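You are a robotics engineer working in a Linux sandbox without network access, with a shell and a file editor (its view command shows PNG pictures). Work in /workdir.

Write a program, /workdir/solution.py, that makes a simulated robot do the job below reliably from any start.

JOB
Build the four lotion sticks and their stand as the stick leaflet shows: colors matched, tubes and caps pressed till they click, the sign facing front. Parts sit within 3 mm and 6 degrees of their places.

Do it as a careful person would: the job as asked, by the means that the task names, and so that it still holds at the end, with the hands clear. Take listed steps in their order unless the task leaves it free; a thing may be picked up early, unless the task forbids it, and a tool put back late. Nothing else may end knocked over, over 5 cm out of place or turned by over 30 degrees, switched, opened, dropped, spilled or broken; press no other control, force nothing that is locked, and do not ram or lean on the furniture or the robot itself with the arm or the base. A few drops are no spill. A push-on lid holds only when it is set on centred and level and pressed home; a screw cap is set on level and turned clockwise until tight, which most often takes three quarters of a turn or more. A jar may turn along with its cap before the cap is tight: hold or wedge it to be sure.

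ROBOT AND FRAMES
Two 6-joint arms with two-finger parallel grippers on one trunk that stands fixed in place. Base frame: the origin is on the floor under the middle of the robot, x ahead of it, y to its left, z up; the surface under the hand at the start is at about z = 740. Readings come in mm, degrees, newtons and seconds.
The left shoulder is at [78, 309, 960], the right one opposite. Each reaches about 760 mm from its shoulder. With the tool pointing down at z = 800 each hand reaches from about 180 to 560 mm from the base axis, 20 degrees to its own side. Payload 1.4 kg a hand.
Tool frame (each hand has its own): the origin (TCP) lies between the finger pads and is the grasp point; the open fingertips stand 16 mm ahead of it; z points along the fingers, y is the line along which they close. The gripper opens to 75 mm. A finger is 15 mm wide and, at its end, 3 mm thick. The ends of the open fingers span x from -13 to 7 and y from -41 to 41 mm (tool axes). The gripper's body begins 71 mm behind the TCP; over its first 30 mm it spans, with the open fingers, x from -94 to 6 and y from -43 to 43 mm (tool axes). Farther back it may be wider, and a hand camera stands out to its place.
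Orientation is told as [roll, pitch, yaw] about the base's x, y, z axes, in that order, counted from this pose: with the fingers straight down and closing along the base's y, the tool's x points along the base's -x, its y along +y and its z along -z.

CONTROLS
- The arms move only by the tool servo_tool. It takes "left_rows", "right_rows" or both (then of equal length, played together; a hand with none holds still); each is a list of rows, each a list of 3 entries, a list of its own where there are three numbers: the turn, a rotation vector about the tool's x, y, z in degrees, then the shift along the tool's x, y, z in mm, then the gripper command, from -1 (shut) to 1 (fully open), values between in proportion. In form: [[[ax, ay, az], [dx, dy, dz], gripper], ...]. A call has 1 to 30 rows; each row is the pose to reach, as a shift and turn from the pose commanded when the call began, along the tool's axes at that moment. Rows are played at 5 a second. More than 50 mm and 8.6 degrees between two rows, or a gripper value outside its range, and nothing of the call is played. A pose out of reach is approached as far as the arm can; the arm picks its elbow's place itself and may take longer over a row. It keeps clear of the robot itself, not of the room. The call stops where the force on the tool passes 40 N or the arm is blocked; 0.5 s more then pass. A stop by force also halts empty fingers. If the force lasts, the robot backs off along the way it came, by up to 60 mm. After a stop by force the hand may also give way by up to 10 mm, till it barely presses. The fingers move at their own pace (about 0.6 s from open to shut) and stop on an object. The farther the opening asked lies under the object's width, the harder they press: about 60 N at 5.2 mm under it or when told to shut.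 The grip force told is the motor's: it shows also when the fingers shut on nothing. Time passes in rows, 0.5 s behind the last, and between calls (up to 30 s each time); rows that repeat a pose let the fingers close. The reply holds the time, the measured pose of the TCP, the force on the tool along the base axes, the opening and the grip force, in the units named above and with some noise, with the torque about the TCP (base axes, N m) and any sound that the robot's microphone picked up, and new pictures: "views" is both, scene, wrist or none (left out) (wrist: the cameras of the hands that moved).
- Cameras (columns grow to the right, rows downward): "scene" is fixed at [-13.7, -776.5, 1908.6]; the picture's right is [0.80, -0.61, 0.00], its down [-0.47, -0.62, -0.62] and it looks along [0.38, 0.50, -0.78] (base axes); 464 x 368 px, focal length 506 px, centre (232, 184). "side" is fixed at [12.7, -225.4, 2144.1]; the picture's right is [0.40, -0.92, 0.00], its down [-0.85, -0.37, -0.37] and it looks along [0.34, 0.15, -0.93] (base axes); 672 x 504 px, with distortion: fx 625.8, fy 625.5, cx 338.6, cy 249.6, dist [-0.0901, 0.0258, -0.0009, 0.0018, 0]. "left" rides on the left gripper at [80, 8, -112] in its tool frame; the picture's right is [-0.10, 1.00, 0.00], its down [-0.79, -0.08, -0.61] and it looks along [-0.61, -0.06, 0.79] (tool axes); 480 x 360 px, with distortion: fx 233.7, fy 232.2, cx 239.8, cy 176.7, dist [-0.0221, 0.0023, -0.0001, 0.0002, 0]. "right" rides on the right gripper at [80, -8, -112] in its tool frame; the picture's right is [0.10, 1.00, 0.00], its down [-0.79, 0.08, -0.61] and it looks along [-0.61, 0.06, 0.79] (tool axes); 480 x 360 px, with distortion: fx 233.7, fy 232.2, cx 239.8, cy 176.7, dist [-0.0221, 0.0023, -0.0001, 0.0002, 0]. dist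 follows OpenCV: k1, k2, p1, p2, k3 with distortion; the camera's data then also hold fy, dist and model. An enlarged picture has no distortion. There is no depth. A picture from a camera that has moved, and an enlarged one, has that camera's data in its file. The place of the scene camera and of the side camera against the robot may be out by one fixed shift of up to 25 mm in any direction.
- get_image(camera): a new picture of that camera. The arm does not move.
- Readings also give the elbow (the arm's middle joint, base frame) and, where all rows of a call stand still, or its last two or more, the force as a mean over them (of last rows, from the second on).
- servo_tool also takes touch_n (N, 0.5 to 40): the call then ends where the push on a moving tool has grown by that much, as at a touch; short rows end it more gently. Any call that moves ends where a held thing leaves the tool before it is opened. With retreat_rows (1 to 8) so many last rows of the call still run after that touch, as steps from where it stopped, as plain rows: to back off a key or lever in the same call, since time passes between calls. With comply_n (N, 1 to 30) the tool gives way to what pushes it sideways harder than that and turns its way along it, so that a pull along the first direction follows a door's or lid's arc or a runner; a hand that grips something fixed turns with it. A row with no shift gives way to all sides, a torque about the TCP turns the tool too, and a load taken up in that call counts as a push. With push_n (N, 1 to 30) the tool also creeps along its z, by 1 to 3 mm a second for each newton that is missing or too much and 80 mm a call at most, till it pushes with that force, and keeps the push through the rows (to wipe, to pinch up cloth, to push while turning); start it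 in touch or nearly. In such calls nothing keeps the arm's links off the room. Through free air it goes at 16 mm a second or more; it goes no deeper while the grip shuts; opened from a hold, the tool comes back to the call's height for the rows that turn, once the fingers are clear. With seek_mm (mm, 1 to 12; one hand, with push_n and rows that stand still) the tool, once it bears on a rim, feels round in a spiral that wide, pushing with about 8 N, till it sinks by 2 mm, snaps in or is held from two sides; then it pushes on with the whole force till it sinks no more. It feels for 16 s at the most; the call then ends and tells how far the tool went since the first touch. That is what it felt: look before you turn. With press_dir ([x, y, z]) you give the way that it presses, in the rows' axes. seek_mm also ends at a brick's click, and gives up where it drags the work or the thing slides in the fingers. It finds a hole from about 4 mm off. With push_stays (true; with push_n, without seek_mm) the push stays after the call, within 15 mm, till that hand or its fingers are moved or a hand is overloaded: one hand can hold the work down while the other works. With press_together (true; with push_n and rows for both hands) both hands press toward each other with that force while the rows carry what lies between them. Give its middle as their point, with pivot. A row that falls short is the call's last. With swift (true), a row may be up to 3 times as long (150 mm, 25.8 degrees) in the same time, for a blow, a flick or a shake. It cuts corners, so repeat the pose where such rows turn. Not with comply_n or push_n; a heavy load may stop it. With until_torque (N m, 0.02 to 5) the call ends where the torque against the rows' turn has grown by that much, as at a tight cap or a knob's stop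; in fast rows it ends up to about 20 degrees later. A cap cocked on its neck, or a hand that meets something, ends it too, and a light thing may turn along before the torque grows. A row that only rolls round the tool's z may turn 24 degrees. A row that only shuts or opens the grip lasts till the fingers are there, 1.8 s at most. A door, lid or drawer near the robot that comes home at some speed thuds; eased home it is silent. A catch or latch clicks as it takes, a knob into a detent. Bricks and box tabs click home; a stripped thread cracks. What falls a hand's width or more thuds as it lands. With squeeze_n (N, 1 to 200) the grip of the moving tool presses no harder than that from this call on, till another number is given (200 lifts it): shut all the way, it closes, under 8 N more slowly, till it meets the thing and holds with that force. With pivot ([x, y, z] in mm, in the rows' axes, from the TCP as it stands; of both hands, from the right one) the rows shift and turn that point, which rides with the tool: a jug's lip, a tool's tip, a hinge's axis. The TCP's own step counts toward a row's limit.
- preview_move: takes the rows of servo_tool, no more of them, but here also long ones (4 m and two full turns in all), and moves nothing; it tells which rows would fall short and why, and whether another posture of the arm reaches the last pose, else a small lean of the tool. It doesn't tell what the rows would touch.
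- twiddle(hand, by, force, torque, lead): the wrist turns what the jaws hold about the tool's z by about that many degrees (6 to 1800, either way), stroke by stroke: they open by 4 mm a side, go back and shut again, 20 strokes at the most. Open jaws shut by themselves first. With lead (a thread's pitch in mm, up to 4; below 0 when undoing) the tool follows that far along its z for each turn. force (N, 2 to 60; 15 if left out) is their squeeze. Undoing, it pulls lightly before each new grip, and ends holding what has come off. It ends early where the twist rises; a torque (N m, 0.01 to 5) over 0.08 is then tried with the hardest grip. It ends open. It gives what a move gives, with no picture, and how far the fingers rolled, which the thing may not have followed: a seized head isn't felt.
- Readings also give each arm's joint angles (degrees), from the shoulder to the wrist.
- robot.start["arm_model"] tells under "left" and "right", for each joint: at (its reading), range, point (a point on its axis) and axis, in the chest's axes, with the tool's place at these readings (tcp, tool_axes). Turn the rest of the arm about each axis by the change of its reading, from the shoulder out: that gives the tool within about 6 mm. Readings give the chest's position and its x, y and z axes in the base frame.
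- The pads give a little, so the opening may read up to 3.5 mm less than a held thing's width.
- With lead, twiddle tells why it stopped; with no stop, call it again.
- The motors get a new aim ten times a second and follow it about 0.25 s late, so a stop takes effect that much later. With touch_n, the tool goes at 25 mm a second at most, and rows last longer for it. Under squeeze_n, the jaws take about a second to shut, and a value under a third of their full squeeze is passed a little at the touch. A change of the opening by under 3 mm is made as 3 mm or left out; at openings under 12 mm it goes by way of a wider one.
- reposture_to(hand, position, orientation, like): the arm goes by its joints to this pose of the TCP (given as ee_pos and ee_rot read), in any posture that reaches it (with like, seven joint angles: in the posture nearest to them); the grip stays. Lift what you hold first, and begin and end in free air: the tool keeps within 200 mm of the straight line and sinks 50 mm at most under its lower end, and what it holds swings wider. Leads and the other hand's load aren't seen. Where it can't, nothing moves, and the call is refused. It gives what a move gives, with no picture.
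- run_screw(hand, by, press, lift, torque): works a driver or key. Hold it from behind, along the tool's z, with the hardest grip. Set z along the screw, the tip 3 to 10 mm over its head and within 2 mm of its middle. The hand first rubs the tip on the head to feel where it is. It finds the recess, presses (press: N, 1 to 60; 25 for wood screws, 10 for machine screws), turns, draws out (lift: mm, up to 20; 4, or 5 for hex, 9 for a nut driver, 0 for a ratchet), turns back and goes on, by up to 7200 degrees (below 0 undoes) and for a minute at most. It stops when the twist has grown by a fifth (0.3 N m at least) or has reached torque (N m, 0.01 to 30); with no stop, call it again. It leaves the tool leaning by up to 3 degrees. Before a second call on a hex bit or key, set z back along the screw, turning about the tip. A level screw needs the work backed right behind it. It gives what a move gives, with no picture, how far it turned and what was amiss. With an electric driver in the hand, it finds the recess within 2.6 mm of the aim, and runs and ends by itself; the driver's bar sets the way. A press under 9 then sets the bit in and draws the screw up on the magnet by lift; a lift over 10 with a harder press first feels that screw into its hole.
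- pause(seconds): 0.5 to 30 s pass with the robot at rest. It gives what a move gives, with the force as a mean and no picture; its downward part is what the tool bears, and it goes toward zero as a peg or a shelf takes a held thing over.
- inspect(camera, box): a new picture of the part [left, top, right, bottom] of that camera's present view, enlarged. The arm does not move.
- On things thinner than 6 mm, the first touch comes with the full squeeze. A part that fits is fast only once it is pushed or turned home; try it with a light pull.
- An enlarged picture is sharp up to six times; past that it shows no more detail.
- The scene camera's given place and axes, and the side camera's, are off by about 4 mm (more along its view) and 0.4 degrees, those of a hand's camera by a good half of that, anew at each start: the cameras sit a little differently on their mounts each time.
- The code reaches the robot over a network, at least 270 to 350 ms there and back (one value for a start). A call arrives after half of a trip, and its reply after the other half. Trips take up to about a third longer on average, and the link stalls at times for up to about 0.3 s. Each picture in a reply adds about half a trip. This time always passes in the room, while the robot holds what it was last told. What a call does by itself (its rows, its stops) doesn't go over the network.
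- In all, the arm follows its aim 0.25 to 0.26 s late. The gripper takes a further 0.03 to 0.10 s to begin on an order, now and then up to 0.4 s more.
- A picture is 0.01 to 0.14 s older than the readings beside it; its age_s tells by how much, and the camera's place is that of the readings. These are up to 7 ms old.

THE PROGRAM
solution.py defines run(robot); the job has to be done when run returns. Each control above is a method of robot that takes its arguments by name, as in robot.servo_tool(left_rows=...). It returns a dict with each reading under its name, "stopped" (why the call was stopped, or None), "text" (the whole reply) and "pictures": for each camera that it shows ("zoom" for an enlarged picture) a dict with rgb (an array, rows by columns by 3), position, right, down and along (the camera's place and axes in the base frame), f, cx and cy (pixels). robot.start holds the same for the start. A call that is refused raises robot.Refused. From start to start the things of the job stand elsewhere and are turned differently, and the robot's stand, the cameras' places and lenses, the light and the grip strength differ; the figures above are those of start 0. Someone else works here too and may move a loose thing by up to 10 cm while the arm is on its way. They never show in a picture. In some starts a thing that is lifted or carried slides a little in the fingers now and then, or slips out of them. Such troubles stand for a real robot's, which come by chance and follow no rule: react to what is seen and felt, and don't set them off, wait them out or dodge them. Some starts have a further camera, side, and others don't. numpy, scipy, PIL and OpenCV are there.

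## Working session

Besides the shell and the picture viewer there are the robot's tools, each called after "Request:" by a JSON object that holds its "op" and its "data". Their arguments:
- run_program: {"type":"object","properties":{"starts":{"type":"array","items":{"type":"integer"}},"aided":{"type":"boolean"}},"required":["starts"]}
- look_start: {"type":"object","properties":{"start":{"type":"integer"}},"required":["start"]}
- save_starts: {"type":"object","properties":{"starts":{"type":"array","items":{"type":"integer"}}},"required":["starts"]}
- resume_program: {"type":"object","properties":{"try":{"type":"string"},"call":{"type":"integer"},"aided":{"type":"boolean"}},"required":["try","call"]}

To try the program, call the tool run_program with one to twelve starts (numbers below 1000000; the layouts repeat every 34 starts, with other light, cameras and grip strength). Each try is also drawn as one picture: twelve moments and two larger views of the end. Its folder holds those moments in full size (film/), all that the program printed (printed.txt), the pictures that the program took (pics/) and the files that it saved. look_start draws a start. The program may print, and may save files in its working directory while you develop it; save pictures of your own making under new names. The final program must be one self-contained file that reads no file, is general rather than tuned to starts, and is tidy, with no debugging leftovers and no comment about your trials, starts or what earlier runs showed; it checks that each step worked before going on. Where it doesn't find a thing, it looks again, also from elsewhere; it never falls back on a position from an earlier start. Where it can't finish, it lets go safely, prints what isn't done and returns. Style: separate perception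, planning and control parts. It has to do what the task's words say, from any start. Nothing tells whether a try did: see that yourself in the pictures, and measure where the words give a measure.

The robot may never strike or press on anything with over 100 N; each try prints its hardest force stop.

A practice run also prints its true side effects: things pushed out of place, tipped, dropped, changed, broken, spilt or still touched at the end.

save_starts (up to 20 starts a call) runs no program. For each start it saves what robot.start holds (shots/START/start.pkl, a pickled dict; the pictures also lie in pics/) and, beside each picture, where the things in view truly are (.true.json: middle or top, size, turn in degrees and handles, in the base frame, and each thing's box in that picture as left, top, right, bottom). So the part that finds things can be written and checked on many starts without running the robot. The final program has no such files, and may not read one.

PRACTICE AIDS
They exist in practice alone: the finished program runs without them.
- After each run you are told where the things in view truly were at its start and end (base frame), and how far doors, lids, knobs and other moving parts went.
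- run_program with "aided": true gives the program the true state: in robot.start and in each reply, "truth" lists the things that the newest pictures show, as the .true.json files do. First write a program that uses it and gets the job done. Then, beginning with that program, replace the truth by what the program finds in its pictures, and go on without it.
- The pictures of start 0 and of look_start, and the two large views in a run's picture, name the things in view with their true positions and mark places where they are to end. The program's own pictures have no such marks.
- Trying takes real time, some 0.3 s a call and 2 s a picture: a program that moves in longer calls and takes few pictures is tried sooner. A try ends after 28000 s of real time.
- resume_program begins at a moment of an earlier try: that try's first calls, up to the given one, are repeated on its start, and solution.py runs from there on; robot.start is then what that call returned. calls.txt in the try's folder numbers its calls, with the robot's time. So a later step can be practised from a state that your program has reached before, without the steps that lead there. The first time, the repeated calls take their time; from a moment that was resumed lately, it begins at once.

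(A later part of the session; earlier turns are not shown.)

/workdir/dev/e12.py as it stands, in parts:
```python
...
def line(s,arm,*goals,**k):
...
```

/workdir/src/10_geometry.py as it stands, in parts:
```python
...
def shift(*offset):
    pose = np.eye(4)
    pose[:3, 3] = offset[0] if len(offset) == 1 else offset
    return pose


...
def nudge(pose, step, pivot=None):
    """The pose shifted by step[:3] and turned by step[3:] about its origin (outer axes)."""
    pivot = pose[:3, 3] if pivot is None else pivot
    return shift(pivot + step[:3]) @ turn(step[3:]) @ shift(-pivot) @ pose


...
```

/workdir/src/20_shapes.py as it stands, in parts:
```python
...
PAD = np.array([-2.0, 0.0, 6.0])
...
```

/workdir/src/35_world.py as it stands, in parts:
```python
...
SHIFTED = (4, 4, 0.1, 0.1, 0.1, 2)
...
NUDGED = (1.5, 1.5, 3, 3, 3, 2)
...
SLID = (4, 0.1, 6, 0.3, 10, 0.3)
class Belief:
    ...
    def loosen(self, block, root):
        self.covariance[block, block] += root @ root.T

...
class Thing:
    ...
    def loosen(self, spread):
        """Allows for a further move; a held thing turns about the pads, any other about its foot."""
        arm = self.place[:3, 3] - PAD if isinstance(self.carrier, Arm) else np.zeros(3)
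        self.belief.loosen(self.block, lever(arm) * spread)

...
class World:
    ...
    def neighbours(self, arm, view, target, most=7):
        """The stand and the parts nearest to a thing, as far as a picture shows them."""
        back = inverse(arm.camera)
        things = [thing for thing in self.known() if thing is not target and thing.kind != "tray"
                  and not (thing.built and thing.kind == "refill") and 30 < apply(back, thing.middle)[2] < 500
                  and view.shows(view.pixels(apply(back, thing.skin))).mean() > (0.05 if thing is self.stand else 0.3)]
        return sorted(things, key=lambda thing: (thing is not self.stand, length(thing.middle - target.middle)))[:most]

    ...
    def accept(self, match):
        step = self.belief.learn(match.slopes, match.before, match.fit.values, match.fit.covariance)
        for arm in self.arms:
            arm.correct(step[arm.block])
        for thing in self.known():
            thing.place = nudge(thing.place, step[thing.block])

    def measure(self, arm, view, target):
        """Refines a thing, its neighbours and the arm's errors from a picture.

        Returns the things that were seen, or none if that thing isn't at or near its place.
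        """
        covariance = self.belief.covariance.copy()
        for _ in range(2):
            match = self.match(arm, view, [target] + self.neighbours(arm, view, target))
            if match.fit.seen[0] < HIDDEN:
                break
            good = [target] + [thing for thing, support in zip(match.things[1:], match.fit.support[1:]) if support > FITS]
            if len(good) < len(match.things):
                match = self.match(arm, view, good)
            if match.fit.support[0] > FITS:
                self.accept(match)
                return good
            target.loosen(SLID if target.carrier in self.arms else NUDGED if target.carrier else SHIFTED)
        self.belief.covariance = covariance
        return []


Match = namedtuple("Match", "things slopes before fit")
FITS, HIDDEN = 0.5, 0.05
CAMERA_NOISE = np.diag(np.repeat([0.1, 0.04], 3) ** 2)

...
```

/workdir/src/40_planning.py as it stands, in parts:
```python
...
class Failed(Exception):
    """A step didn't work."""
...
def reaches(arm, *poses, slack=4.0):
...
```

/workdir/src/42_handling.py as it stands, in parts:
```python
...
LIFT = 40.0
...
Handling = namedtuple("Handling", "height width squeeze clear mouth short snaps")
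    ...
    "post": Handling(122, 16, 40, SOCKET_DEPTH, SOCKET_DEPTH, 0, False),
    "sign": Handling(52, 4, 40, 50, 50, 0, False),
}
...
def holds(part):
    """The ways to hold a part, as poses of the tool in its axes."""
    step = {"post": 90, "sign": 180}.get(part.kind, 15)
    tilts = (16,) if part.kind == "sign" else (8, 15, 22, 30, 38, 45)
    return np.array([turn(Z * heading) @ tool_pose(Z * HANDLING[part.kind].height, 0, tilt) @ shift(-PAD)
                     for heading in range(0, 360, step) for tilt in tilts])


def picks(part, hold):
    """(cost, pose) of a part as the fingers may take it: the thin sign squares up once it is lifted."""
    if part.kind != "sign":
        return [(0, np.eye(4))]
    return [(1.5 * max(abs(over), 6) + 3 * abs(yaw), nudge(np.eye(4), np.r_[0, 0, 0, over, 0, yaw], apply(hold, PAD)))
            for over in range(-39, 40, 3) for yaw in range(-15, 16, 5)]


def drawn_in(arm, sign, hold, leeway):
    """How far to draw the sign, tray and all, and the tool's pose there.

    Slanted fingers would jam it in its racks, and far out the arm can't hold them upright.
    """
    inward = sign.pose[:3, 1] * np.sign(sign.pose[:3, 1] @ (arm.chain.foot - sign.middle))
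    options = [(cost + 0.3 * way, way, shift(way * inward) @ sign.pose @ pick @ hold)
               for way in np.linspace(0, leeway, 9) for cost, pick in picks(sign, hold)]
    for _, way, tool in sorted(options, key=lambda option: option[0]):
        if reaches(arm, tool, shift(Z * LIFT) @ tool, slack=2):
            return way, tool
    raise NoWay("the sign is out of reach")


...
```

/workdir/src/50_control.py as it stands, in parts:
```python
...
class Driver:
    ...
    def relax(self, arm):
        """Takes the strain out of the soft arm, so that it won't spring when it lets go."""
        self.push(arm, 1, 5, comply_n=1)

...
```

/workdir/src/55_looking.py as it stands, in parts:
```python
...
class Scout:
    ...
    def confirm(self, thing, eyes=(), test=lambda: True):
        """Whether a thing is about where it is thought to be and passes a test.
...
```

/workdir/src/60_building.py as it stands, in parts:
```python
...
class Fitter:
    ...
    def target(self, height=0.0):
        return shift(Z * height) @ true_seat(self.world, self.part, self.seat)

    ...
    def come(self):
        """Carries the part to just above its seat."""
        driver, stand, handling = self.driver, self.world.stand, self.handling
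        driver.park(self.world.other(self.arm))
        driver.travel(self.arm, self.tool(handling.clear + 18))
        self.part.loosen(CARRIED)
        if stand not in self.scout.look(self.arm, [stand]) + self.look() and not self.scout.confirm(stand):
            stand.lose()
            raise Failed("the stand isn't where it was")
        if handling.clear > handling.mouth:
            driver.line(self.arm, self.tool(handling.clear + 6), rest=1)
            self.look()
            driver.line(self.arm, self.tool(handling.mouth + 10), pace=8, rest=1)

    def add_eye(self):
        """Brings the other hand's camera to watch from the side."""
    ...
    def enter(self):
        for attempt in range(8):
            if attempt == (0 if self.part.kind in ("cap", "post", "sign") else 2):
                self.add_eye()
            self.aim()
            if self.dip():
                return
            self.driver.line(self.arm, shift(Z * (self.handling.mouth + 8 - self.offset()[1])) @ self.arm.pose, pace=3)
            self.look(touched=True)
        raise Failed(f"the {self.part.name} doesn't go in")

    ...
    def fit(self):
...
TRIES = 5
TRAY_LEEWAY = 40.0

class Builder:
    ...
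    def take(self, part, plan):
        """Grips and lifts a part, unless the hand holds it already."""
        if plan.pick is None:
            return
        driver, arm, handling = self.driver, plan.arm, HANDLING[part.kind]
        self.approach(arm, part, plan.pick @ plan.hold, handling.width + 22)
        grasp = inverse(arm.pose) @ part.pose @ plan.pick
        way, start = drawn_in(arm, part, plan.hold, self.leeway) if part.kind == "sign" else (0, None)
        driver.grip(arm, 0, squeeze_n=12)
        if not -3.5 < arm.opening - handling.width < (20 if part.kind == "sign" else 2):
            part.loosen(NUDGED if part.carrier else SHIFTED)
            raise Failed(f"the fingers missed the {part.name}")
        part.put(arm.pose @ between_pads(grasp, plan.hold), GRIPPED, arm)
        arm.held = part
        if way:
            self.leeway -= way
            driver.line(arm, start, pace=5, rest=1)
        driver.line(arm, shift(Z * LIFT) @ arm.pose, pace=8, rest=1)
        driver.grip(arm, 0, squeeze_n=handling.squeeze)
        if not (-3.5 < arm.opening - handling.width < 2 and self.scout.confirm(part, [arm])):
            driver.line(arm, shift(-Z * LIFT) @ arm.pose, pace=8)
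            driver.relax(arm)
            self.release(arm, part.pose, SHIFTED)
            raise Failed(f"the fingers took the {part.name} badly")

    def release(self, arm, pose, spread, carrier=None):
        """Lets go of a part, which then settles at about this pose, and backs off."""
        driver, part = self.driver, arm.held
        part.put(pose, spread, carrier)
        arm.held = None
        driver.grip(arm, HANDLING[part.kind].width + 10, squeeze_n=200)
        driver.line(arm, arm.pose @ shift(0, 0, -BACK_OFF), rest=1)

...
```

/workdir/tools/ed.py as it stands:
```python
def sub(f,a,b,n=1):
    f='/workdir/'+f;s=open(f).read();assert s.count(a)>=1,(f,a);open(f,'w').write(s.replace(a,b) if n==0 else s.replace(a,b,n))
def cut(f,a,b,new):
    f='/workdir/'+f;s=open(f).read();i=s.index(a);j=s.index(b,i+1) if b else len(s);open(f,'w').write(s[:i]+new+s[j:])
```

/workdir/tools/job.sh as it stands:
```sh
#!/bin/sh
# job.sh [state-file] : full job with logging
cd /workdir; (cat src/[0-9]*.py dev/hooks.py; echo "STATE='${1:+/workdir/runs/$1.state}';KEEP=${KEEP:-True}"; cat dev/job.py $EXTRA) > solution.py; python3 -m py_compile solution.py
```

View /tmp/m.png

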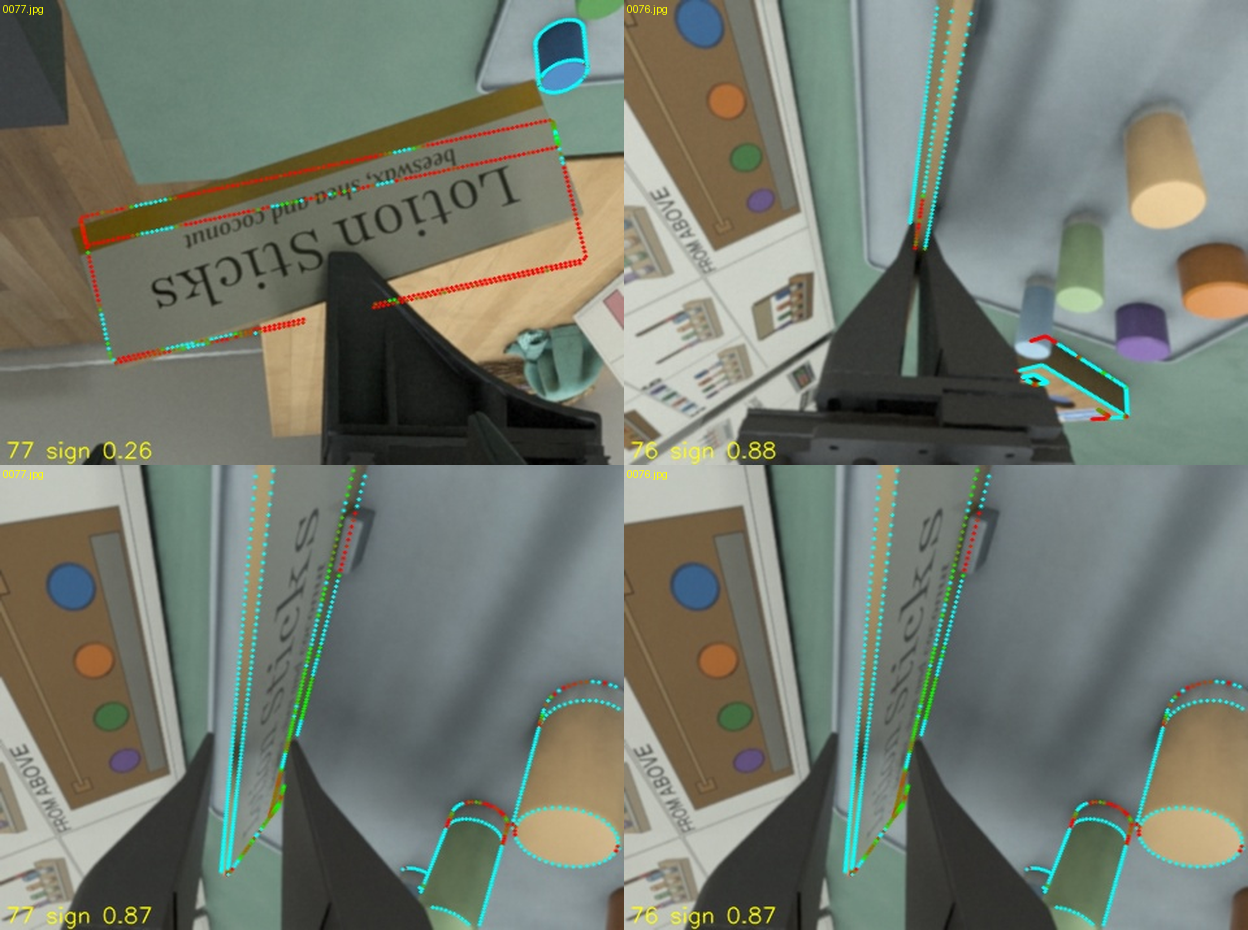

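```bash
cd /workdir && python3 - <<'E'
import sys;sys.path.insert(0,'tools')
from ed import *
cut('src/35_world.py','''        covariance = self.belief.covariance.copy()
''','''

Match = namedtuple''','''        covariance, place, held = self.belief.covariance.copy(), target.place, target.carrier in self.arms
        for attempt, swung in enumerate((0, 0, 10, -10, 20, -20) if held else (0, 0)):
            if attempt == 1:
                target.loosen(SLID if held else NUDGED if target.carrier else SHIFTED)
            target.place = nudge(place, np.r_[0, 0, 0, Y * swung], PAD)
            match = self.match(arm, view, [target] + self.neighbours(arm, view, target))
            if match.fit.seen[0] < HIDDEN:
                break
            good = [target] + [thing for thing, support in zip(match.things[1:], match.fit.support[1:]) if support > FITS]
            if len(good) < len(match.things):
                match = self.match(arm, view, good)
            if match.fit.support[0] > FITS:
                self.accept(match)
                return good
        self.belief.covariance, target.place = covariance, place
        return []
''')
sub('src/42_handling.py','Handling(52, 4, 40, 50, 50, 0, False)','Handling(52, 4, 40, 75, 50, 0, False)')
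sub('src/42_handling.py','tilts = (16,) if','tilts = (14,) if')
sub('src/42_handling.py','''        if reaches(arm, tool, shift(Z * LIFT) @ tool, slack=2):
            return way, tool''','''        if reaches(arm, tool, shift(Z * LIFT) @ tool, slack=-1):
            return way, tool''')
sub('src/42_handling.py','''    options = [(cost + 0.3 * way, way,''','''    options = [(cost + 0.15 * way, way,''')
sub('src/42_handling.py','for over in range(-39, 40, 3)','for over in range(-40, 41, 2)')
sub('src/60_building.py','TRAY_LEEWAY = 40.0','TRAY_LEEWAY = 48.0')
sub('src/60_building.py','''        if handling.clear > handling.mouth:
            driver.line''','''        if self.part.kind == "sign":
            self.add_eye()
        if handling.clear > handling.mouth:
            driver.line''')
sub('src/60_building.py','''(0 if self.part.kind in ("cap", "post", "sign") else 2)''','''(0 if self.part.kind in ("cap", "post") else 2)''')
E
EXTRA=dev/e12.py tools/job.sh
```

```text
(no output)
```

Request:
{"op": "run_program", "data": {"starts": [0,34,8,1]}}

```text
start 0: the program ran to its end; ended at 92 s after 76 calls; force stops 0; side effects: stick sign is still touched; picture: runs/029_start0/film.png
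truly, at the start (base frame, mm): counter stand middle [567.0, -139.0, 755.0], turned -89.0 degrees; purple twist dial middle [489.0, 224.0, 772.0], turned -92.0 degrees; purple balm refill middle [556.0, -540.0, 774.0], turned -95.0 degrees; green twist dial middle [492.0, 356.0, 772.0], turned -92.0 degrees; green balm refill middle [567.0, -408.0, 774.0], turned -95.0 degrees; orange twist dial middle [487.0, 158.0, 772.0], turned -92.0 degrees; orange balm refill middle [562.0, -474.0, 774.0], turned -95.0 degrees; blue twist dial middle [491.0, 290.0, 772.0], turned -92.0 degrees; blue balm refill middle [573.0, -343.0, 774.0], turned -95.0 degrees; slotted post middle [661.0, 303.0, 820.0], turned -92.0 degrees; slotted post middle [658.0, 203.0, 820.0], turned -92.0 degrees; wooden sign middle [659.0, -449.0, 775.0], turned -95.0 degrees; purple tube middle [566.0, 288.0, 771.0], turned -92.0 degrees; purple cap middle [498.0, -336.0, 760.0], turned -95.0 degrees; green tube middle [562.0, 156.0, 771.0], turned -92.0 degrees; green cap middle [487.0, -468.0, 760.0], turned -95.0 degrees
truly, at the end (base frame, mm): counter stand middle [567.0, -139.0, 755.0], turned -89.0 degrees; purple twist dial middle [489.0, 224.0, 772.0], turned -92.0 degrees; purple balm refill middle [530.0, -539.0, 774.0], turned -93.0 degrees; green twist dial middle [492.0, 356.0, 772.0], turned -92.0 degrees; green balm refill middle [539.0, -408.0, 774.0], turned -97.0 degrees; orange twist dial middle [487.0, 158.0, 772.0], turned -92.0 degrees; orange balm refill middle [535.0, -473.0, 774.0], turned -94.0 degrees; blue twist dial middle [491.0, 290.0, 772.0], turned -92.0 degrees; blue balm refill middle [544.0, -342.0, 774.0], turned -96.0 degrees; slotted post middle [661.0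, 303.0, 820.0], turned -92.0 degrees; slotted post middle [658.0, 203.0, 820.0], turned -92.0 degrees; wooden sign middle [283.0, -348.0, 978.0], turned 180.0 degrees; purple tube middle [566.0, 288.0, 771.0], turned -92.0 degrees; purple cap middle [470.0, -336.0, 760.0], turned -94.0 degrees; green tube middle [562.0, 156.0, 771.0], turned -92.0 degrees; green cap middle [460.0, -468.0, 760.0], turned -94.0 degrees
[48 49s] pick [28.  0.  0.]
[61 69s] draw [-39.6   2.6   4.    0.5  10.1   0.6] [-30.2   1.4   3.3   0.5   7.7   0.7] 10.8 6.8
[66 75s] w0 6.8 | [-1.1  0.5  3.5] 6.3 | [-2.5  0.5  7.5] 5.3 | [-0.7  1.3  3.1] 4.9 | [-1.2  0.3  3. ] 4.8 | [ 2.9 -0.1 25.7] 3.6
[68 76s] held [-0.7 -0.  50.1]
[76 90s] True pad on sign [-1.7 -0.  48.4] [ 0.1 -0.5 -0. ]

start 34: the program ran to its end; ended at 96 s after 72 calls; force stops 0; side effects: stick sign is still touched; picture: runs/029_start34/film.png
truly, at the start (base frame, mm): counter stand middle [567.0, -139.0, 755.0], turned -89.0 degrees; purple twist dial middle [489.0, 224.0, 772.0], turned -92.0 degrees; purple balm refill middle [556.0, -540.0, 774.0], turned -95.0 degrees; green twist dial middle [492.0, 356.0, 772.0], turned -92.0 degrees; green balm refill middle [567.0, -408.0, 774.0], turned -95.0 degrees; orange twist dial middle [487.0, 158.0, 772.0], turned -92.0 degrees; orange balm refill middle [562.0, -474.0, 774.0], turned -95.0 degrees; blue twist dial middle [491.0, 290.0, 772.0], turned -92.0 degrees; blue balm refill middle [573.0, -343.0, 774.0], turned -95.0 degrees; slotted post middle [661.0, 303.0, 820.0], turned -92.0 degrees; slotted post middle [658.0, 203.0, 820.0], turned -92.0 degrees; wooden sign middle [659.0, -449.0, 775.0], turned -95.0 degrees; purple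 tube middle [566.0, 288.0, 771.0], turned -92.0 degrees; purple cap middle [498.0, -336.0, 760.0], turned -95.0 degrees; green tube middle [562.0, 156.0, 771.0], turned -92.0 degrees; green cap middle [487.0, -468.0, 760.0], turned -95.0 degrees
truly, at the end (base frame, mm): counter stand middle [567.0, -139.0, 755.0], turned -89.0 degrees; purple twist dial middle [489.0, 224.0, 772.0], turned -92.0 degrees; purple balm refill middle [538.0, -540.0, 774.0], turned -95.0 degrees; green twist dial middle [492.0, 356.0, 772.0], turned -92.0 degrees; green balm refill middle [548.0, -408.0, 774.0], turned -95.0 degrees; orange twist dial middle [487.0, 158.0, 772.0], turned -92.0 degrees; orange balm refill middle [543.0, -474.0, 774.0], turned -95.0 degrees; blue twist dial middle [491.0, 290.0, 772.0], turned -92.0 degrees; blue balm refill middle [553.0, -342.0, 774.0], turned -94.0 degrees; slotted post middle [661.0, 303.0, 820.0], turned -92.0 degrees; slotted post middle [658.0, 203.0, 820.0], turned -92.0 degrees; wooden sign middle [282.0, -350.0, 977.0], turned 180.0 degrees; purple tube middle [566.0, 288.0, 771.0], turned -92.0 degrees; purple cap middle [479.0, -336.0, 760.0], turned -95.0 degrees; green tube middle [562.0, 156.0, 771.0], turned -92.0 degrees; green cap middle [469.0, -468.0, 760.0], turned -94.0 degrees
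[48 55s] pick [30.  0.  0.]
[57 71s] draw [-33.    1.8   5.2   0.1  10.    0.8] [-24.4   1.2   6.3  -0.1   7.7   0.7] 12.0 7.6
[62 77s] w0 7.6 | [-1.6  0.9  4.9] 7.0 | [-1.5  0.5  3.9] 6.2 | [-1.7 -0.5  3.9] 6.0 | [0.4 0.8 1.9] 5.8 | [ 3.5 -1.  27.3] 3.6
[64 79s] held [-0.3 -0.  52.8]
[72 94s] True pad on sign [-2.  -0.  50.9] [ 0.8 -1.4  0. ]

start 8: the program ran to its end; ended at 99 s after 76 calls; force stops 0; side effects: stick sign is still touched; picture: runs/029_start8/film.png
truly, at the start (base frame, mm): counter stand middle [512.0, -122.0, 755.0], turned -112.0 degrees; purple twist dial middle [448.0, 189.0, 772.0], turned -86.0 degrees; purple balm refill middle [568.0, -536.0, 774.0], turned -89.0 degrees; green twist dial middle [440.0, 321.0, 772.0], turned -86.0 degrees; green balm refill middle [564.0, -404.0, 774.0], turned -89.0 degrees; orange twist dial middle [453.0, 123.0, 772.0], turned -86.0 degrees; orange balm refill middle [566.0, -470.0, 774.0], turned -89.0 degrees; blue twist dial middle [444.0, 255.0, 772.0], turned -86.0 degrees; blue balm refill middle [562.0, -338.0, 774.0], turned -89.0 degrees; slotted post middle [613.0, 283.0, 820.0], turned -86.0 degrees; slotted post middle [619.0, 183.0, 820.0], turned -86.0 degrees; wooden sign middle [660.0, -434.0, 775.0], turned -89.0 degrees; purple tube middle [519.0, 260.0, 771.0], turned -86.0 degrees; purple cap middle [487.0, -340.0, 760.0], turned -89.0 degrees; green tube middle [528.0, 128.0, 771.0], turned -86.0 degrees; green cap middle [491.0, -472.0, 760.0], turned -89.0 degrees
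truly, at the end (base frame, mm): counter stand middle [512.0, -122.0, 755.0], turned -112.0 degrees; purple twist dial middle [448.0, 189.0, 772.0], turned -86.0 degrees; purple balm refill middle [547.0, -536.0, 774.0], turned -88.0 degrees; green twist dial middle [440.0, 321.0, 772.0], turned -86.0 degrees; green balm refill middle [542.0, -404.0, 774.0], turned -88.0 degrees; orange twist dial middle [453.0, 123.0, 772.0], turned -86.0 degrees; orange balm refill middle [545.0, -470.0, 774.0], turned -89.0 degrees; blue twist dial middle [444.0, 255.0, 772.0], turned -86.0 degrees; blue balm refill middle [539.0, -338.0, 774.0], turned -89.0 degrees; slotted post middle [613.0, 283.0, 820.0], turned -86.0 degrees; slotted post middle [619.0, 183.0, 820.0], turned -86.0 degrees; wooden sign middle [289.0, -350.0, 968.0], turned -180.0 degrees; purple tube middle [519.0, 260.0, 771.0], turned -86.0 degrees; purple cap middle [465.0, -341.0, 760.0], turned -88.0 degrees; green tube middle [528.0, 128.0, 771.0], turned -86.0 degrees; green cap middle [470.0, -473.0, 760.0], turned -88.0 degrees
[48 54s] pick [26.  0.  0.]
[61 73s] draw [-33.9  -1.5  -1.5  -0.8  10.2   0.7] [-18.4  -0.6   1.3  -0.8   6.2   0.7] 8.7 6.5
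[66 80s] w0 6.5 | [-4.2  0.2  1.2] 6.1 | [-0.8  0.1  3.4] 5.7 | [-1.7  0.5  6.4] 4.9 | [-0.5  0.1  2.7] 4.9 | [ 1.8 -1.  24.3] 3.8
[68 82s] held [ 0.3  0.  52.8]
[76 97s] True pad on sign [ 2.1  0.1 55.9] [ 0.3 -3.8  0. ]

start 1: the program ran to its end; ended at 97 s after 76 calls; force stops 0; side effects: stick sign is still touched; picture: runs/029_start1/film.png
truly, at the start (base frame, mm): counter stand middle [534.0, -133.0, 755.0], turned -173.0 degrees; purple twist dial middle [443.0, 148.0, 772.0], turned -96.0 degrees; purple balm refill middle [543.0, -500.0, 774.0], turned -98.0 degrees; green twist dial middle [457.0, 279.0, 772.0], turned -96.0 degrees; green balm refill middle [562.0, -369.0, 774.0], turned -98.0 degrees; orange twist dial middle [436.0, 82.0, 772.0], turned -96.0 degrees; orange balm refill middle [552.0, -434.0, 774.0], turned -98.0 degrees; blue twist dial middle [450.0, 213.0, 772.0], turned -96.0 degrees; blue balm refill middle [571.0, -304.0, 774.0], turned -98.0 degrees; slotted post middle [621.0, 212.0, 820.0], turned -96.0 degrees; slotted post middle [610.0, 112.0, 820.0], turned -96.0 degrees; wooden sign middle [651.0, -415.0, 775.0], turned -98.0 degrees; purple tube middle [525.0, 205.0, 771.0], turned -96.0 degrees; purple cap middle [497.0, -293.0, 760.0], turned -98.0 degrees; green tube middle [510.0, 74.0, 771.0], turned -96.0 degrees; green cap middle [478.0, -423.0, 760.0], turned -98.0 degrees
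truly, at the end (base frame, mm): counter stand middle [534.0, -133.0, 755.0], turned -173.0 degrees; purple twist dial middle [443.0, 148.0, 772.0], turned -96.0 degrees; purple balm refill middle [515.0, -495.0, 774.0], turned -97.0 degrees; green twist dial middle [457.0, 279.0, 772.0], turned -96.0 degrees; green balm refill middle [530.0, -364.0, 774.0], turned -97.0 degrees; orange twist dial middle [436.0, 82.0, 772.0], turned -96.0 degrees; orange balm refill middle [523.0, -429.0, 774.0], turned -97.0 degrees; blue twist dial middle [450.0, 213.0, 772.0], turned -96.0 degrees; blue balm refill middle [538.0, -298.0, 774.0], turned -97.0 degrees; slotted post middle [621.0, 212.0, 820.0], turned -96.0 degrees; slotted post middle [610.0, 112.0, 820.0], turned -96.0 degrees; wooden sign middle [283.0, -352.0, 967.0], turned 179.0 degrees; purple tube middle [525.0, 205.0, 771.0], turned -96.0 degrees; purple cap middle [464.0, -289.0, 760.0], turned -97.0 degrees; green tube middle [510.0, 74.0, 771.0], turned -96.0 degrees; green cap middle [448.0, -420.0, 760.0], turned -97.0 degrees
[52 57s] pick [22.  0.  0.]
[61 73s] draw [-40.9   6.1   4.2   1.3  10.2   0.6] [-33.    4.    3.8   1.    8.    0.8] 7.8 4.7
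[66 79s] w0 4.7 | [-0.7  1.1  3.9] 4.3 | [-1.6 -0.6  5.8] 3.5 | [-0.  -0.3  5.8] 3.5 | [0.1 0.6 2.5] 3.5 | [ 0.9 -0.7 25. ] 3.5
[68 81s] held [ 0.4 -0.  53.5]
[76 95s] True pad on sign [-3.7 -0.1 48.8] [-0.2  8.3  0.1]
```

```bash
cd /workdir && python3 - <<'E'
import sys;sys.path.insert(0,'tools')
from ed import *
cut('src/60_building.py','''        if not (-3.5 < arm.opening - handling.width < 2 and''','''
    def release''','''        if -3.5 < arm.opening - handling.width < 2 and self.scout.confirm(part, [arm]):
            return
        if part.kind != "sign":
            driver.line(arm, shift(-Z * LIFT) @ arm.pose, pace=8)
            driver.relax(arm)
            self.release(arm, part.pose, SHIFTED)
        raise Failed(f"the fingers took the {part.name} badly")
''')
E
KEEP=False tools/job.sh; cat tools/sum.py; df -h /workdir | tail -1
```

```text
"""sum.py RUN : one line of retries per start, then the troubles"""
import re,glob,sys
for f in sorted(glob.glob(f'/workdir/runs/{sys.argv[1]}_*/dev.txt'),key=lambda f:int(f.split('start')[1].split('/')[0])):
    t=open(f).read();o=[]
    for m in re.finditer(r'PLACED (\w+) (?:(\w)\w* )?(\w+) on stand .*lands (\d+) dips (\d+)',t):
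        if int(m[5])>1 or m[1]=='False' or int(m[4])>5: o.append(f"{m[2] or ''}{m[3]}:{m[4]}/{m[5]}{'' if m[1]=='True' else '!'}")
    print(f.split('/')[3][4:],'drags',t.count('DRAGGED'),'placed',t.count('PLACED True'),*o,'oor',t.count('out of reach'),'prev',t.count('PREVIEW'),'aside',t.count('ASIDE done'),'thud',t.count('thud'))
    for m in list(re.finditer(r'\[(\d+) \d+s\] TROUBLE (.*?) \[(.*)\]',t))[:int(sys.argv[2]) if len(sys.argv)>2 else 4]:
        print('     ',m[1],m[2],'<',*[x for x in re.findall(r"'(\w+)'",m[3]) if x not in('g','call','play','follow','place')][-3:])
/dev/vda        252G   13G   69G  16% /
```

Request:
{"op": "run_program", "data": {"starts": [6,14,15,16,17,19]}}

```text
start 6: the program ran to its end; ended at 1324 s after 864 calls; force stops 0; side effects: none; picture: runs/030_start6/film.png
truly, at the start (base frame, mm): counter stand middle [488.0, -65.0, 755.0], turned -85.0 degrees; purple twist dial middle [490.0, 216.0, 772.0], turned -85.0 degrees; purple balm refill middle [564.0, -514.0, 774.0], turned -82.0 degrees; green twist dial middle [478.0, 348.0, 772.0], turned -85.0 degrees; green balm refill middle [547.0, -383.0, 774.0], turned -82.0 degrees; orange twist dial middle [496.0, 151.0, 772.0], turned -85.0 degrees; orange balm refill middle [555.0, -449.0, 774.0], turned -82.0 degrees; blue twist dial middle [484.0, 282.0, 772.0], turned -85.0 degrees; blue balm refill middle [538.0, -318.0, 774.0], turned -82.0 degrees; slotted post middle [652.0, 315.0, 820.0], turned -85.0 degrees; slotted post middle [661.0, 215.0, 820.0], turned -85.0 degrees; wooden sign middle [645.0, -403.0, 775.0], turned -82.0 degrees; purple tube middle [559.0, 289.0, 771.0], turned -85.0 degrees; purple cap middle [463.0,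 -328.0, 760.0], turned -82.0 degrees; green tube middle [571.0, 158.0, 771.0], turned -85.0 degrees; green cap middle [481.0, -459.0, 760.0], turned -82.0 degrees
truly, at the end (base frame, mm): counter stand middle [299.0, -4.0, 755.0], turned -92.0 degrees; purple twist dial middle [291.0, 83.0, 790.0], turned -119.0 degrees; purple balm refill middle [291.0, 83.0, 817.0], turned 6.0 degrees; green twist dial middle [288.0, 25.0, 790.0], turned -127.0 degrees; green balm refill middle [288.0, 25.0, 817.0], turned -6.0 degrees; orange twist dial middle [286.0, -32.0, 790.0], turned -130.0 degrees; orange balm refill middle [286.0, -31.0, 817.0], turned -24.0 degrees; blue twist dial middle [285.0, -90.0, 790.0], turned -146.0 degrees; blue balm refill middle [284.0, -90.0, 817.0], turned -43.0 degrees; slotted post middle [330.0, -106.0, 826.0], turned 88.0 degrees; slotted post middle [337.0, 95.0, 826.0], turned -92.0 degrees; wooden sign middle [333.0, -4.0, 881.0], turned -92.0 degrees; purple tube middle [291.0, 83.0, 807.0], turned -93.0 degrees; purple cap middle [291.0, 83.0, 838.0], turned -23.0 degrees; green tube middle [288.0, 25.0, 807.0], turned -89.0 degrees; green cap middle [288.0, 25.0, 838.0], turned -9.0 degrees
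All parts are in place.
864 calls 1324s cpu 152

start 14: the program ran to its end; ended at 418 s after 309 calls; force stops 0; side effects: none; picture: runs/030_start14/film.png
truly, at the start (base frame, mm): counter stand middle [541.0, -142.0, 755.0], turned -78.0 degrees; purple twist dial middle [483.0, 157.0, 772.0], turned -96.0 degrees; purple balm refill middle [523.0, -557.0, 774.0], turned -88.0 degrees; green twist dial middle [496.0, 288.0, 772.0], turned -96.0 degrees; green balm refill middle [519.0, -425.0, 774.0], turned -88.0 degrees; orange twist dial middle [476.0, 91.0, 772.0], turned -96.0 degrees; orange balm refill middle [521.0, -491.0, 774.0], turned -88.0 degrees; blue twist dial middle [490.0, 222.0, 772.0], turned -96.0 degrees; blue balm refill middle [518.0, -359.0, 774.0], turned -88.0 degrees; slotted post middle [660.0, 222.0, 820.0], turned -96.0 degrees; slotted post middle [650.0, 123.0, 820.0], turned -96.0 degrees; wooden sign middle [615.0, -456.0, 775.0], turned -88.0 degrees; purple tube middle [564.0, 215.0, 771.0], turned -96.0 degrees; purple cap middle [443.0, -361.0, 760.0], turned -88.0 degrees; green tube middle [551.0, 83.0, 771.0], turned -96.0 degrees; green cap middle [446.0, -493.0, 760.0], turned -88.0 degrees
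truly, at the end (base frame, mm): counter stand middle [292.0, -6.0, 755.0], turned -89.0 degrees; purple twist dial middle [279.0, 81.0, 790.0], turned -123.0 degrees; purple balm refill middle [523.0, -557.0, 774.0], turned -88.0 degrees; green twist dial middle [280.0, 23.0, 790.0], turned -155.0 degrees; green balm refill middle [519.0, -425.0, 774.0], turned -88.0 degrees; orange twist dial middle [483.0, 94.0, 772.0], turned -87.0 degrees; orange balm refill middle [521.0, -491.0, 774.0], turned -88.0 degrees; blue twist dial middle [282.0, -93.0, 790.0], turned -139.0 degrees; blue balm refill middle [518.0, -359.0, 774.0], turned -88.0 degrees; slotted post middle [660.0, 222.0, 820.0], turned -96.0 degrees; slotted post middle [650.0, 123.0, 820.0], turned -96.0 degrees; wooden sign middle [615.0, -456.0, 775.0], turned -88.0 degrees; purple tube middle [564.0, 215.0, 771.0], turned -96.0 degrees; purple cap middle [443.0, -361.0, 760.0], turned -88.0 degrees; green tube middle [551.0, 83.0, 771.0], turned -96.0 degrees; green cap middle [446.0, -493.0, 760.0], turned -88.0 degrees
the fingers missed the purple dial
the fingers missed the orange dial
the fingers missed the orange dial
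the fingers missed the orange dial
the fingers missed the orange dial
the fingers missed the orange dial
the fingers missed the blue dial
the fingers missed the orange dial
the fingers missed the orange dial
the fingers missed the orange dial
the fingers missed the orange dial
the fingers missed the orange dial
Not done: orange dial, purple tube, green tube, orange tube, blue tube, purple refill, green refill, orange refill, blue refill, purple cap, green cap, orange cap, blue cap, first post, second post, sign
309 calls 418s cpu 39

start 15: the program ran to its end; ended at 1362 s after 931 calls; force stops 0; side effects: none; picture: runs/030_start15/film.png
truly, at the start (base frame, mm): counter stand middle [476.0, -33.0, 755.0], turned -163.0 degrees; purple twist dial middle [425.0, 205.0, 772.0], turned -92.0 degrees; purple balm refill middle [512.0, -532.0, 774.0], turned -84.0 degrees; green twist dial middle [429.0, 337.0, 772.0], turned -92.0 degrees; green balm refill middle [497.0, -401.0, 774.0], turned -84.0 degrees; orange twist dial middle [423.0, 139.0, 772.0], turned -92.0 degrees; orange balm refill middle [505.0, -467.0, 774.0], turned -84.0 degrees; blue twist dial middle [427.0, 271.0, 772.0], turned -92.0 degrees; blue balm refill middle [490.0, -336.0, 774.0], turned -84.0 degrees; slotted post middle [598.0, 283.0, 820.0], turned -92.0 degrees; slotted post middle [595.0, 183.0, 820.0], turned -92.0 degrees; wooden sign middle [595.0, -423.0, 775.0], turned -84.0 degrees; purple tube middle [502.0, 269.0, 771.0], turned -92.0 degrees; purple cap middle [415.0, -344.0, 760.0], turned -84.0 degrees; green tube middle [498.0, 137.0, 771.0], turned -92.0 degrees; green cap middle [430.0, -475.0, 760.0], turned -84.0 degrees
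truly, at the end (base frame, mm): counter stand middle [313.0, 2.0, 755.0], turned -90.0 degrees; purple twist dial middle [302.0, 90.0, 790.0], turned -120.0 degrees; purple balm refill middle [302.0, 90.0, 817.0], turned 0.0 degrees; green twist dial middle [302.0, 31.0, 790.0], turned -142.0 degrees; green balm refill middle [302.0, 31.0, 817.0], turned -15.0 degrees; orange twist dial middle [301.0, -27.0, 790.0], turned -124.0 degrees; orange balm refill middle [302.0, -27.0, 817.0], turned -23.0 degrees; blue twist dial middle [301.0, -85.0, 790.0], turned -154.0 degrees; blue balm refill middle [300.0, -84.0, 817.0], turned -42.0 degrees; slotted post middle [347.0, -98.0, 826.0], turned 90.0 degrees; slotted post middle [348.0, 102.0, 826.0], turned -90.0 degrees; wooden sign middle [348.0, 2.0, 881.0], turned -90.0 degrees; purple tube middle [302.0, 90.0, 807.0], turned -90.0 degrees; purple cap middle [302.0, 90.0, 838.0], turned -9.0 degrees; green tube middle [302.0, 31.0, 807.0], turned -89.0 degrees; green cap middle [302.0, 31.0, 838.0], turned 6.0 degrees
the sign isn't where it was
All parts are in place.
931 calls 1362s cpu 198

start 16: the program ran to its end; ended at 1183 s after 813 calls; force stops 0; side effects: none; picture: runs/030_start16/film.png
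truly, at the start (base frame, mm): counter stand middle [504.0, -47.0, 755.0], turned -112.0 degrees; purple twist dial middle [459.0, 260.0, 772.0], turned -92.0 degrees; purple balm refill middle [568.0, -490.0, 774.0], turned -80.0 degrees; green twist dial middle [465.0, 392.0, 772.0], turned -92.0 degrees; green balm refill middle [546.0, -360.0, 774.0], turned -80.0 degrees; orange twist dial middle [457.0, 194.0, 772.0], turned -92.0 degrees; orange balm refill middle [557.0, -425.0, 774.0], turned -80.0 degrees; blue twist dial middle [462.0, 326.0, 772.0], turned -92.0 degrees; blue balm refill middle [535.0, -295.0, 774.0], turned -80.0 degrees; slotted post middle [633.0, 336.0, 820.0], turned -92.0 degrees; slotted post middle [629.0, 236.0, 820.0], turned -92.0 degrees; wooden sign middle [645.0, -377.0, 775.0], turned -80.0 degrees; purple tube middle [537.0, 323.0, 771.0], turned -92.0 degrees; purple cap middle [461.0, -307.0, 760.0], turned -80.0 degrees; green tube middle [532.0, 191.0, 771.0], turned -92.0 degrees; green cap middle [483.0, -437.0, 760.0], turned -80.0 degrees
truly, at the end (base frame, mm): counter stand middle [289.0, -12.0, 755.0], turned -92.0 degrees; purple twist dial middle [280.0, 76.0, 790.0], turned -140.0 degrees; purple balm refill middle [281.0, 76.0, 817.0], turned 0.0 degrees; green twist dial middle [278.0, 18.0, 790.0], turned -152.0 degrees; green balm refill middle [278.0, 19.0, 817.0], turned -1.0 degrees; orange twist dial middle [277.0, -40.0, 790.0], turned -136.0 degrees; orange balm refill middle [276.0, -40.0, 817.0], turned -21.0 degrees; blue twist dial middle [275.0, -98.0, 790.0], turned -155.0 degrees; blue balm refill middle [276.0, -99.0, 817.0], turned -28.0 degrees; slotted post middle [327.0, 87.0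, 826.0], turned -92.0 degrees; slotted post middle [321.0, -113.0, 826.0], turned 89.0 degrees; wooden sign middle [324.0, -13.0, 881.0], turned -91.0 degrees; purple tube middle [280.0, 76.0, 807.0], turned -91.0 degrees; purple cap middle [280.0, 76.0, 838.0], turned -21.0 degrees; green tube middle [278.0, 18.0, 807.0], turned 178.0 degrees; green cap middle [278.0, 18.0, 838.0], turned -6.0 degrees
the green tube isn't where it was
All parts are in place.
813 calls 1183s cpu 144

start 17: the program ran to its end; ended at 1263 s after 857 calls; force stops 1, the hardest at 63 N; side effects: none; picture: runs/030_start17/film.png
truly, at the start (base frame, mm): counter stand middle [521.0, -159.0, 755.0], turned -134.0 degrees; purple twist dial middle [437.0, 134.0, 772.0], turned -98.0 degrees; purple balm refill middle [521.0, -553.0, 774.0], turned -89.0 degrees; green twist dial middle [456.0, 264.0, 772.0], turned -98.0 degrees; green balm refill middle [519.0, -421.0, 774.0], turned -89.0 degrees; orange twist dial middle [428.0, 68.0, 772.0], turned -98.0 degrees; orange balm refill middle [520.0, -487.0, 774.0], turned -89.0 degrees; blue twist dial middle [447.0, 199.0, 772.0], turned -98.0 degrees; blue balm refill middle [517.0, -355.0, 774.0], turned -89.0 degrees; slotted post middle [617.0, 192.0, 820.0], turned -98.0 degrees; slotted post middle [603.0, 93.0, 820.0], turned -98.0 degrees; wooden sign middle [614.0, -452.0, 775.0], turned -89.0 degrees; purple tube middle [521.0, 188.0, 771.0], turned -98.0 degrees; purple cap middle [442.0, -356.0, 760.0], turned -89.0 degrees; green tube middle [502.0, 58.0, 771.0], turned -98.0 degrees; green cap middle [445.0, -488.0, 760.0], turned -89.0 degrees
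truly, at the end (base frame, mm): counter stand middle [317.0, -15.0, 755.0], turned -90.0 degrees; purple twist dial middle [306.0, 73.0, 790.0], turned -114.0 degrees; purple balm refill middle [305.0, 73.0, 817.0], turned 3.0 degrees; green twist dial middle [306.0, 14.0, 790.0], turned -146.0 degrees; green balm refill middle [306.0, 14.0, 817.0], turned -23.0 degrees; orange twist dial middle [305.0, -43.0, 790.0], turned -97.0 degrees; orange balm refill middle [305.0, -44.0, 817.0], turned -33.0 degrees; blue twist dial middle [305.0, -101.0, 790.0], turned -141.0 degrees; blue balm refill middle [305.0, -101.0, 817.0], turned -44.0 degrees; slotted post middle [352.0, 85.0, 826.0], turned -89.0 degrees; slotted post middle [352.0, -115.0, 826.0], turned 90.0 degrees; wooden sign middle [352.0, -15.0, 881.0], turned -90.0 degrees; purple tube middle [306.0, 73.0, 807.0], turned -89.0 degrees; purple cap middle [306.0, 73.0, 838.0], turned -13.0 degrees; green tube middle [306.0, 14.0, 807.0], turned -90.0 degrees; green cap middle [306.0, 14.0, 838.0], turned -13.0 degrees
All parts are in place.
857 calls 1263s cpu 149

start 19: the program ran to its end; ended at 1238 s after 815 calls; force stops 0; side effects: none; picture: runs/030_start19/film.png
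truly, at the start (base frame, mm): counter stand middle [558.0, -135.0, 755.0], turned -94.0 degrees; purple twist dial middle [465.0, 176.0, 772.0], turned -99.0 degrees; purple balm refill middle [535.0, -567.0, 774.0], turned -76.0 degrees; green twist dial middle [487.0, 306.0, 772.0], turned -99.0 degrees; green balm refill middle [503.0, -439.0, 774.0], turned -76.0 degrees; orange twist dial middle [454.0, 111.0, 772.0], turned -99.0 degrees; orange balm refill middle [519.0, -503.0, 774.0], turned -76.0 degrees; blue twist dial middle [476.0, 241.0, 772.0], turned -99.0 degrees; blue balm refill middle [486.0, -375.0, 774.0], turned -76.0 degrees; slotted post middle [646.0, 230.0, 820.0], turned -99.0 degrees; slotted post middle [630.0, 131.0, 820.0], turned -99.0 degrees; wooden sign middle [603.0, -448.0, 775.0], turned -76.0 degrees; purple tube middle [550.0, 229.0, 771.0], turned -99.0 degrees; purple cap middle [414.0, -393.0, 760.0], turned -76.0 degrees; green tube middle [528.0, 99.0, 771.0], turned -99.0 degrees; green cap middle [446.0, -521.0, 760.0], turned -76.0 degrees
truly, at the end (base frame, mm): counter stand middle [315.0, -2.0, 755.0], turned -97.0 degrees; purple twist dial middle [315.0, 86.0, 790.0], turned -121.0 degrees; purple balm refill middle [315.0, 87.0, 817.0], turned -5.0 degrees; green twist dial middle [308.0, 28.0, 790.0], turned -151.0 degrees; green balm refill middle [308.0, 28.0, 817.0], turned -7.0 degrees; orange twist dial middle [300.0, -29.0, 790.0], turned -123.0 degrees; orange balm refill middle [300.0, -28.0, 817.0], turned 8.0 degrees; blue twist dial middle [293.0, -87.0, 790.0], turned -150.0 degrees; blue balm refill middle [293.0, -87.0, 817.0], turned -22.0 degrees; slotted post middle [362.0, 94.0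, 826.0], turned -97.0 degrees; slotted post middle [338.0, -106.0, 826.0], turned 83.0 degrees; wooden sign middle [350.0, -5.0, 881.0], turned -97.0 degrees; purple tube middle [315.0, 86.0, 807.0], turned -98.0 degrees; purple cap middle [315.0, 86.0, 838.0], turned -6.0 degrees; green tube middle [308.0, 28.0, 807.0], turned -96.0 degrees; green cap middle [308.0, 28.0, 838.0], turned 8.0 degrees
All parts are in place.
815 calls 1238s cpu 152
```

```bash
cd /workdir && python3 tools/sum.py 030 3; grep -n "===== orange dial" runs/030_start14/dev.txt | head -3; awk '/===== purple dial/{c++} c==1' runs/030_start14/dev.txt | head -16 | cut -c1-200;  awk '/===== orange dial/{c++} c==1||c==2' runs/030_start14/dev.txt | head -40 | cut -c1-200
```

```text
start6 drags 1 placed 19 grefill:4/2 pcap:4/2 spost:5/1! oor 0 prev 0 aside 0 thud 0
start14 drags 2 placed 3 oor 0 prev 0 aside 0 thud 0
      105 the fingers missed the purple dial < assemble take
      171 the fingers missed the orange dial < assemble take
      181 the fingers missed the orange dial < assemble take
start15 drags 1 placed 19 ocap:3/2 bcap:3/2 spost:6/2! sign:13/4 oor 0 prev 0 aside 0 thud 0
      815 the sign isn't where it was < assemble take approach
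start16 drags 1 placed 19 spost:4/1! oor 0 prev 0 aside 0 thud 0
      219 the green tube isn't where it was < assemble take approach
start17 drags 2 placed 19 pcap:5/2 spost:2/1! oor 0 prev 0 aside 0 thud 0
start19 drags 1 placed 19 pcap:3/2 spost:2/1! oor 0 prev 0 aside 0 thud 0
271:[163 222s] ===== orange dial left tilt 15 headings -30 -59
283:[173 237s] ===== orange dial left tilt 15 headings -30 -59
295:[183 250s] ===== orange dial left tilt 15 headings -30 -59
[95 126s] ===== purple dial left tilt 15 headings -15 -44
[97 131s]   R n=13 [  47.8 -334.7  163.3] err [ 0.2  1.5 -1. ] at [ 290.4 -348.6 1000.4] F [ 0.5 -0.4 -0.6] w 44.5 0.0 
[99 134s]   L n=9 [ 189.4 -180.1 -164. ] err [-4.6  2.4 -3.9] at [468.5 156.1 826.3] F [-4.9  1.4  0.1] w 27.0 0.0 
[100 134s]   fit91 pDia:0.76 (1) seen 1.00 [ 0.9  0.7 -0.8  0.3  0.1  0. ] [-0.  -0.   0.1 -0.2 -0.1 -0.2]
[101 136s]   L n=3 [  9.1  -4.9 -16.6] err [2.1 2.2 3.7] at [480.6 154.7 812.4] F [-3.6  2.   0.9] w 27.0 0.0 
[102 136s]   fit92 pDia:0.76 (1) seen 1.00 [ 0.2 -0.5  0.2  0.   0.1  0. ] [-0.   0.   0.  -0.1 -0.1  0. ]
[103 138s]   L n=2 [  1.9  -2.9 -19. ] err [ 1.7 -0.3  1.8] at [484.3 151.  795.1] F [0.1 0.6 0.6] w 27.0 0.1 
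[104 139s]   L n=1 [-0.2 -0.1 -7.5] err [-0.3 -0.3 -0.4] at [483.8 150.6 787. ] F [-3.4  1.1  1.1] w 27.0 0.1 
[105 141s]   L n=2 [0. 0. 0.] squeeze_n=12 err [ 1.  -0.9 -0.5] at [484.7 149.7 786.6] F [ 1.3 -0.1  1.4] w 21.7 12.5 
[105 141s] TROUBLE the fingers missed the purple dial ['place', 'g', 'assemble', 'g', 'take']
[106 142s]   L n=2 [0. 0. 0.] squeeze_n=200 err [-0.1 -0.1  0. ] at [484.6 149.6 786.6] F [ 1.3 -0.8  0.8] w 36.7 0.0 
[107 145s]   L n=8 [ 0.3 -0.1 69.4] err [-0.5  0.1 -3. ] at [484.1 149.6 853.6] F [ 0.   0.6 -1.7] w 36.7 0.1 
[107 145s] SAVED recover107 after call 107
[163 222s] ===== orange dial left tilt 15 headings -30 -59
[165 226s]   L n=8 [185.5  60.7 -16. ] err [-1.6 -0.2  2.1] at [464.2  90.2 834.3] F [ 0.  -0.6  1.7] w 27.0 0.1 
[166 226s]   fit113 oDia:0.76 (1) seen 1.00 [ 0.5  0.1 -0.   0.2  0.1  0. ] [-0.  -0.   0.1 -0.2 -0.1 -0.1]
[167 228s]   L n=3 [  6.6  -2.4 -25.2] err [ 1.3 -0.6  1.4] at [472.6  87.5 810.4] F [-0.2 -0.7  1. ] w 27.0 0.0 
[168 228s]   fit114 oDia:0.75 gTub:0.74 (2) seen 1.00 [-0.9 -0.4 -0.2 -0.  -0.3  0.1] [ 0.   0.   0.2 -0.  -0.1  0.1]
[169 230s]   L n=2 [  2.6  -1.3 -17. ] err [-0.7  0.4 -1.3] at [474.2  86.4 792.1] F [-5.4  2.4  1.1] w 27.0 0.1 
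[170 231s]   L n=1 [ 2.1 -1.1 -4.5] err [-0.1 -0.4 -0.3] at [476.2  84.9 787.3] F [-4.1  1.4 -0.4] w 27.0 0.1 
[171 233s]   L n=2 [0. 0. 0.] squeeze_n=12 err [ 1.3 -0.5  0.1] at [477.5  84.4 787.4] F [-4.3  1.8  0.1] w 21.7 13.1 
[171 233s] TROUBLE the fingers missed the orange dial ['place', 'g', 'assemble', 'g', 'take']
[172 234s]   L n=2 [0. 0. 0.] squeeze_n=200 err [ 0.   0.3 -0.1] at [477.5  84.7 787.3] F [-1.2  0.9  0.3] w 36.7 0.2 
[173 237s]   L n=8 [ 0.3 -0.1 69.9] err [ 0.5  0.6 -4.4] at [478.   85.2 853.1] F [ 2.5 -0.9 -1.7] w 36.7 0.0 
[173 237s] SAVED recover173 after call 173
[173 237s] ===== orange dial left tilt 15 headings -30 -59
[175 239s]   L n=2 [-12.1   6.2 -22.1] err [0.5 0.1 0.4] at [466.5  91.2 831.5] F [ 3.6 -4.  -0.4] w 27.7 0.1 
[176 239s]   fit115 oDia:0.77 (1) seen 1.00 [ 0.1 -0.3 -0.4  0.2  0.2  0. ] [ 1.7  0.6  0.1 -0.1 -0.1 -0.1]
[177 241s]   L n=3 [  6.6  -2.4 -21.9] err [-1.3  0.6  4.5] at [471.7  89.3 813.4] F [-1.1 -0.1  1.6] w 27.7 0.0 
[178 241s]   fit116 oDia:0.74 gTub:0.64 (2) seen 1.00 [ 0.5 -0.3  0.4  0.  -0.1  0. ] [ 0.7 -0.   0.1 -0.1 -0.1  0. ]
[179 243s]   L n=2 [  5.   -2.5 -20.4] err [-1.  -0.1 -0.9] at [476.3  86.5 792.6] F [-4.6  1.8  1.6] w 27.7 0.1 
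[180 244s]   L n=1 [ 2.4 -0.7 -4.9] err [ 0.4 -0.3  0.2] at [479.1  85.5 787.9] F [-5.1  1.6  1.5] w 27.7 0.0 
[181 246s]   L n=2 [0. 0. 0.] squeeze_n=12 err [ 1.4 -0.1 -0.2] at [480.5  85.5 787.7] F [ 2.8 -1.8  2. ] w 21.7 12.3 
[181 246s] TROUBLE the fingers missed the orange dial ['place', 'g', 'assemble', 'g', 'take']
[182 247s]   L n=2 [0. 0. 0.] squeeze_n=200 err [-0.1 -0.1  0. ] at [480.4  85.4 787.7] F [ 0.5 -0.6  0.9] w 36.7 0.2 
[183 250s]   L n=8 [ 0.3 -0.2 69.9] err [-0.2 -0.2 -2.8] at [480.1  85.1 855. ] F [-1.   0.3 -2.2] w 36.7 0.0 
[183 250s] SAVED recover183 after call 183
```

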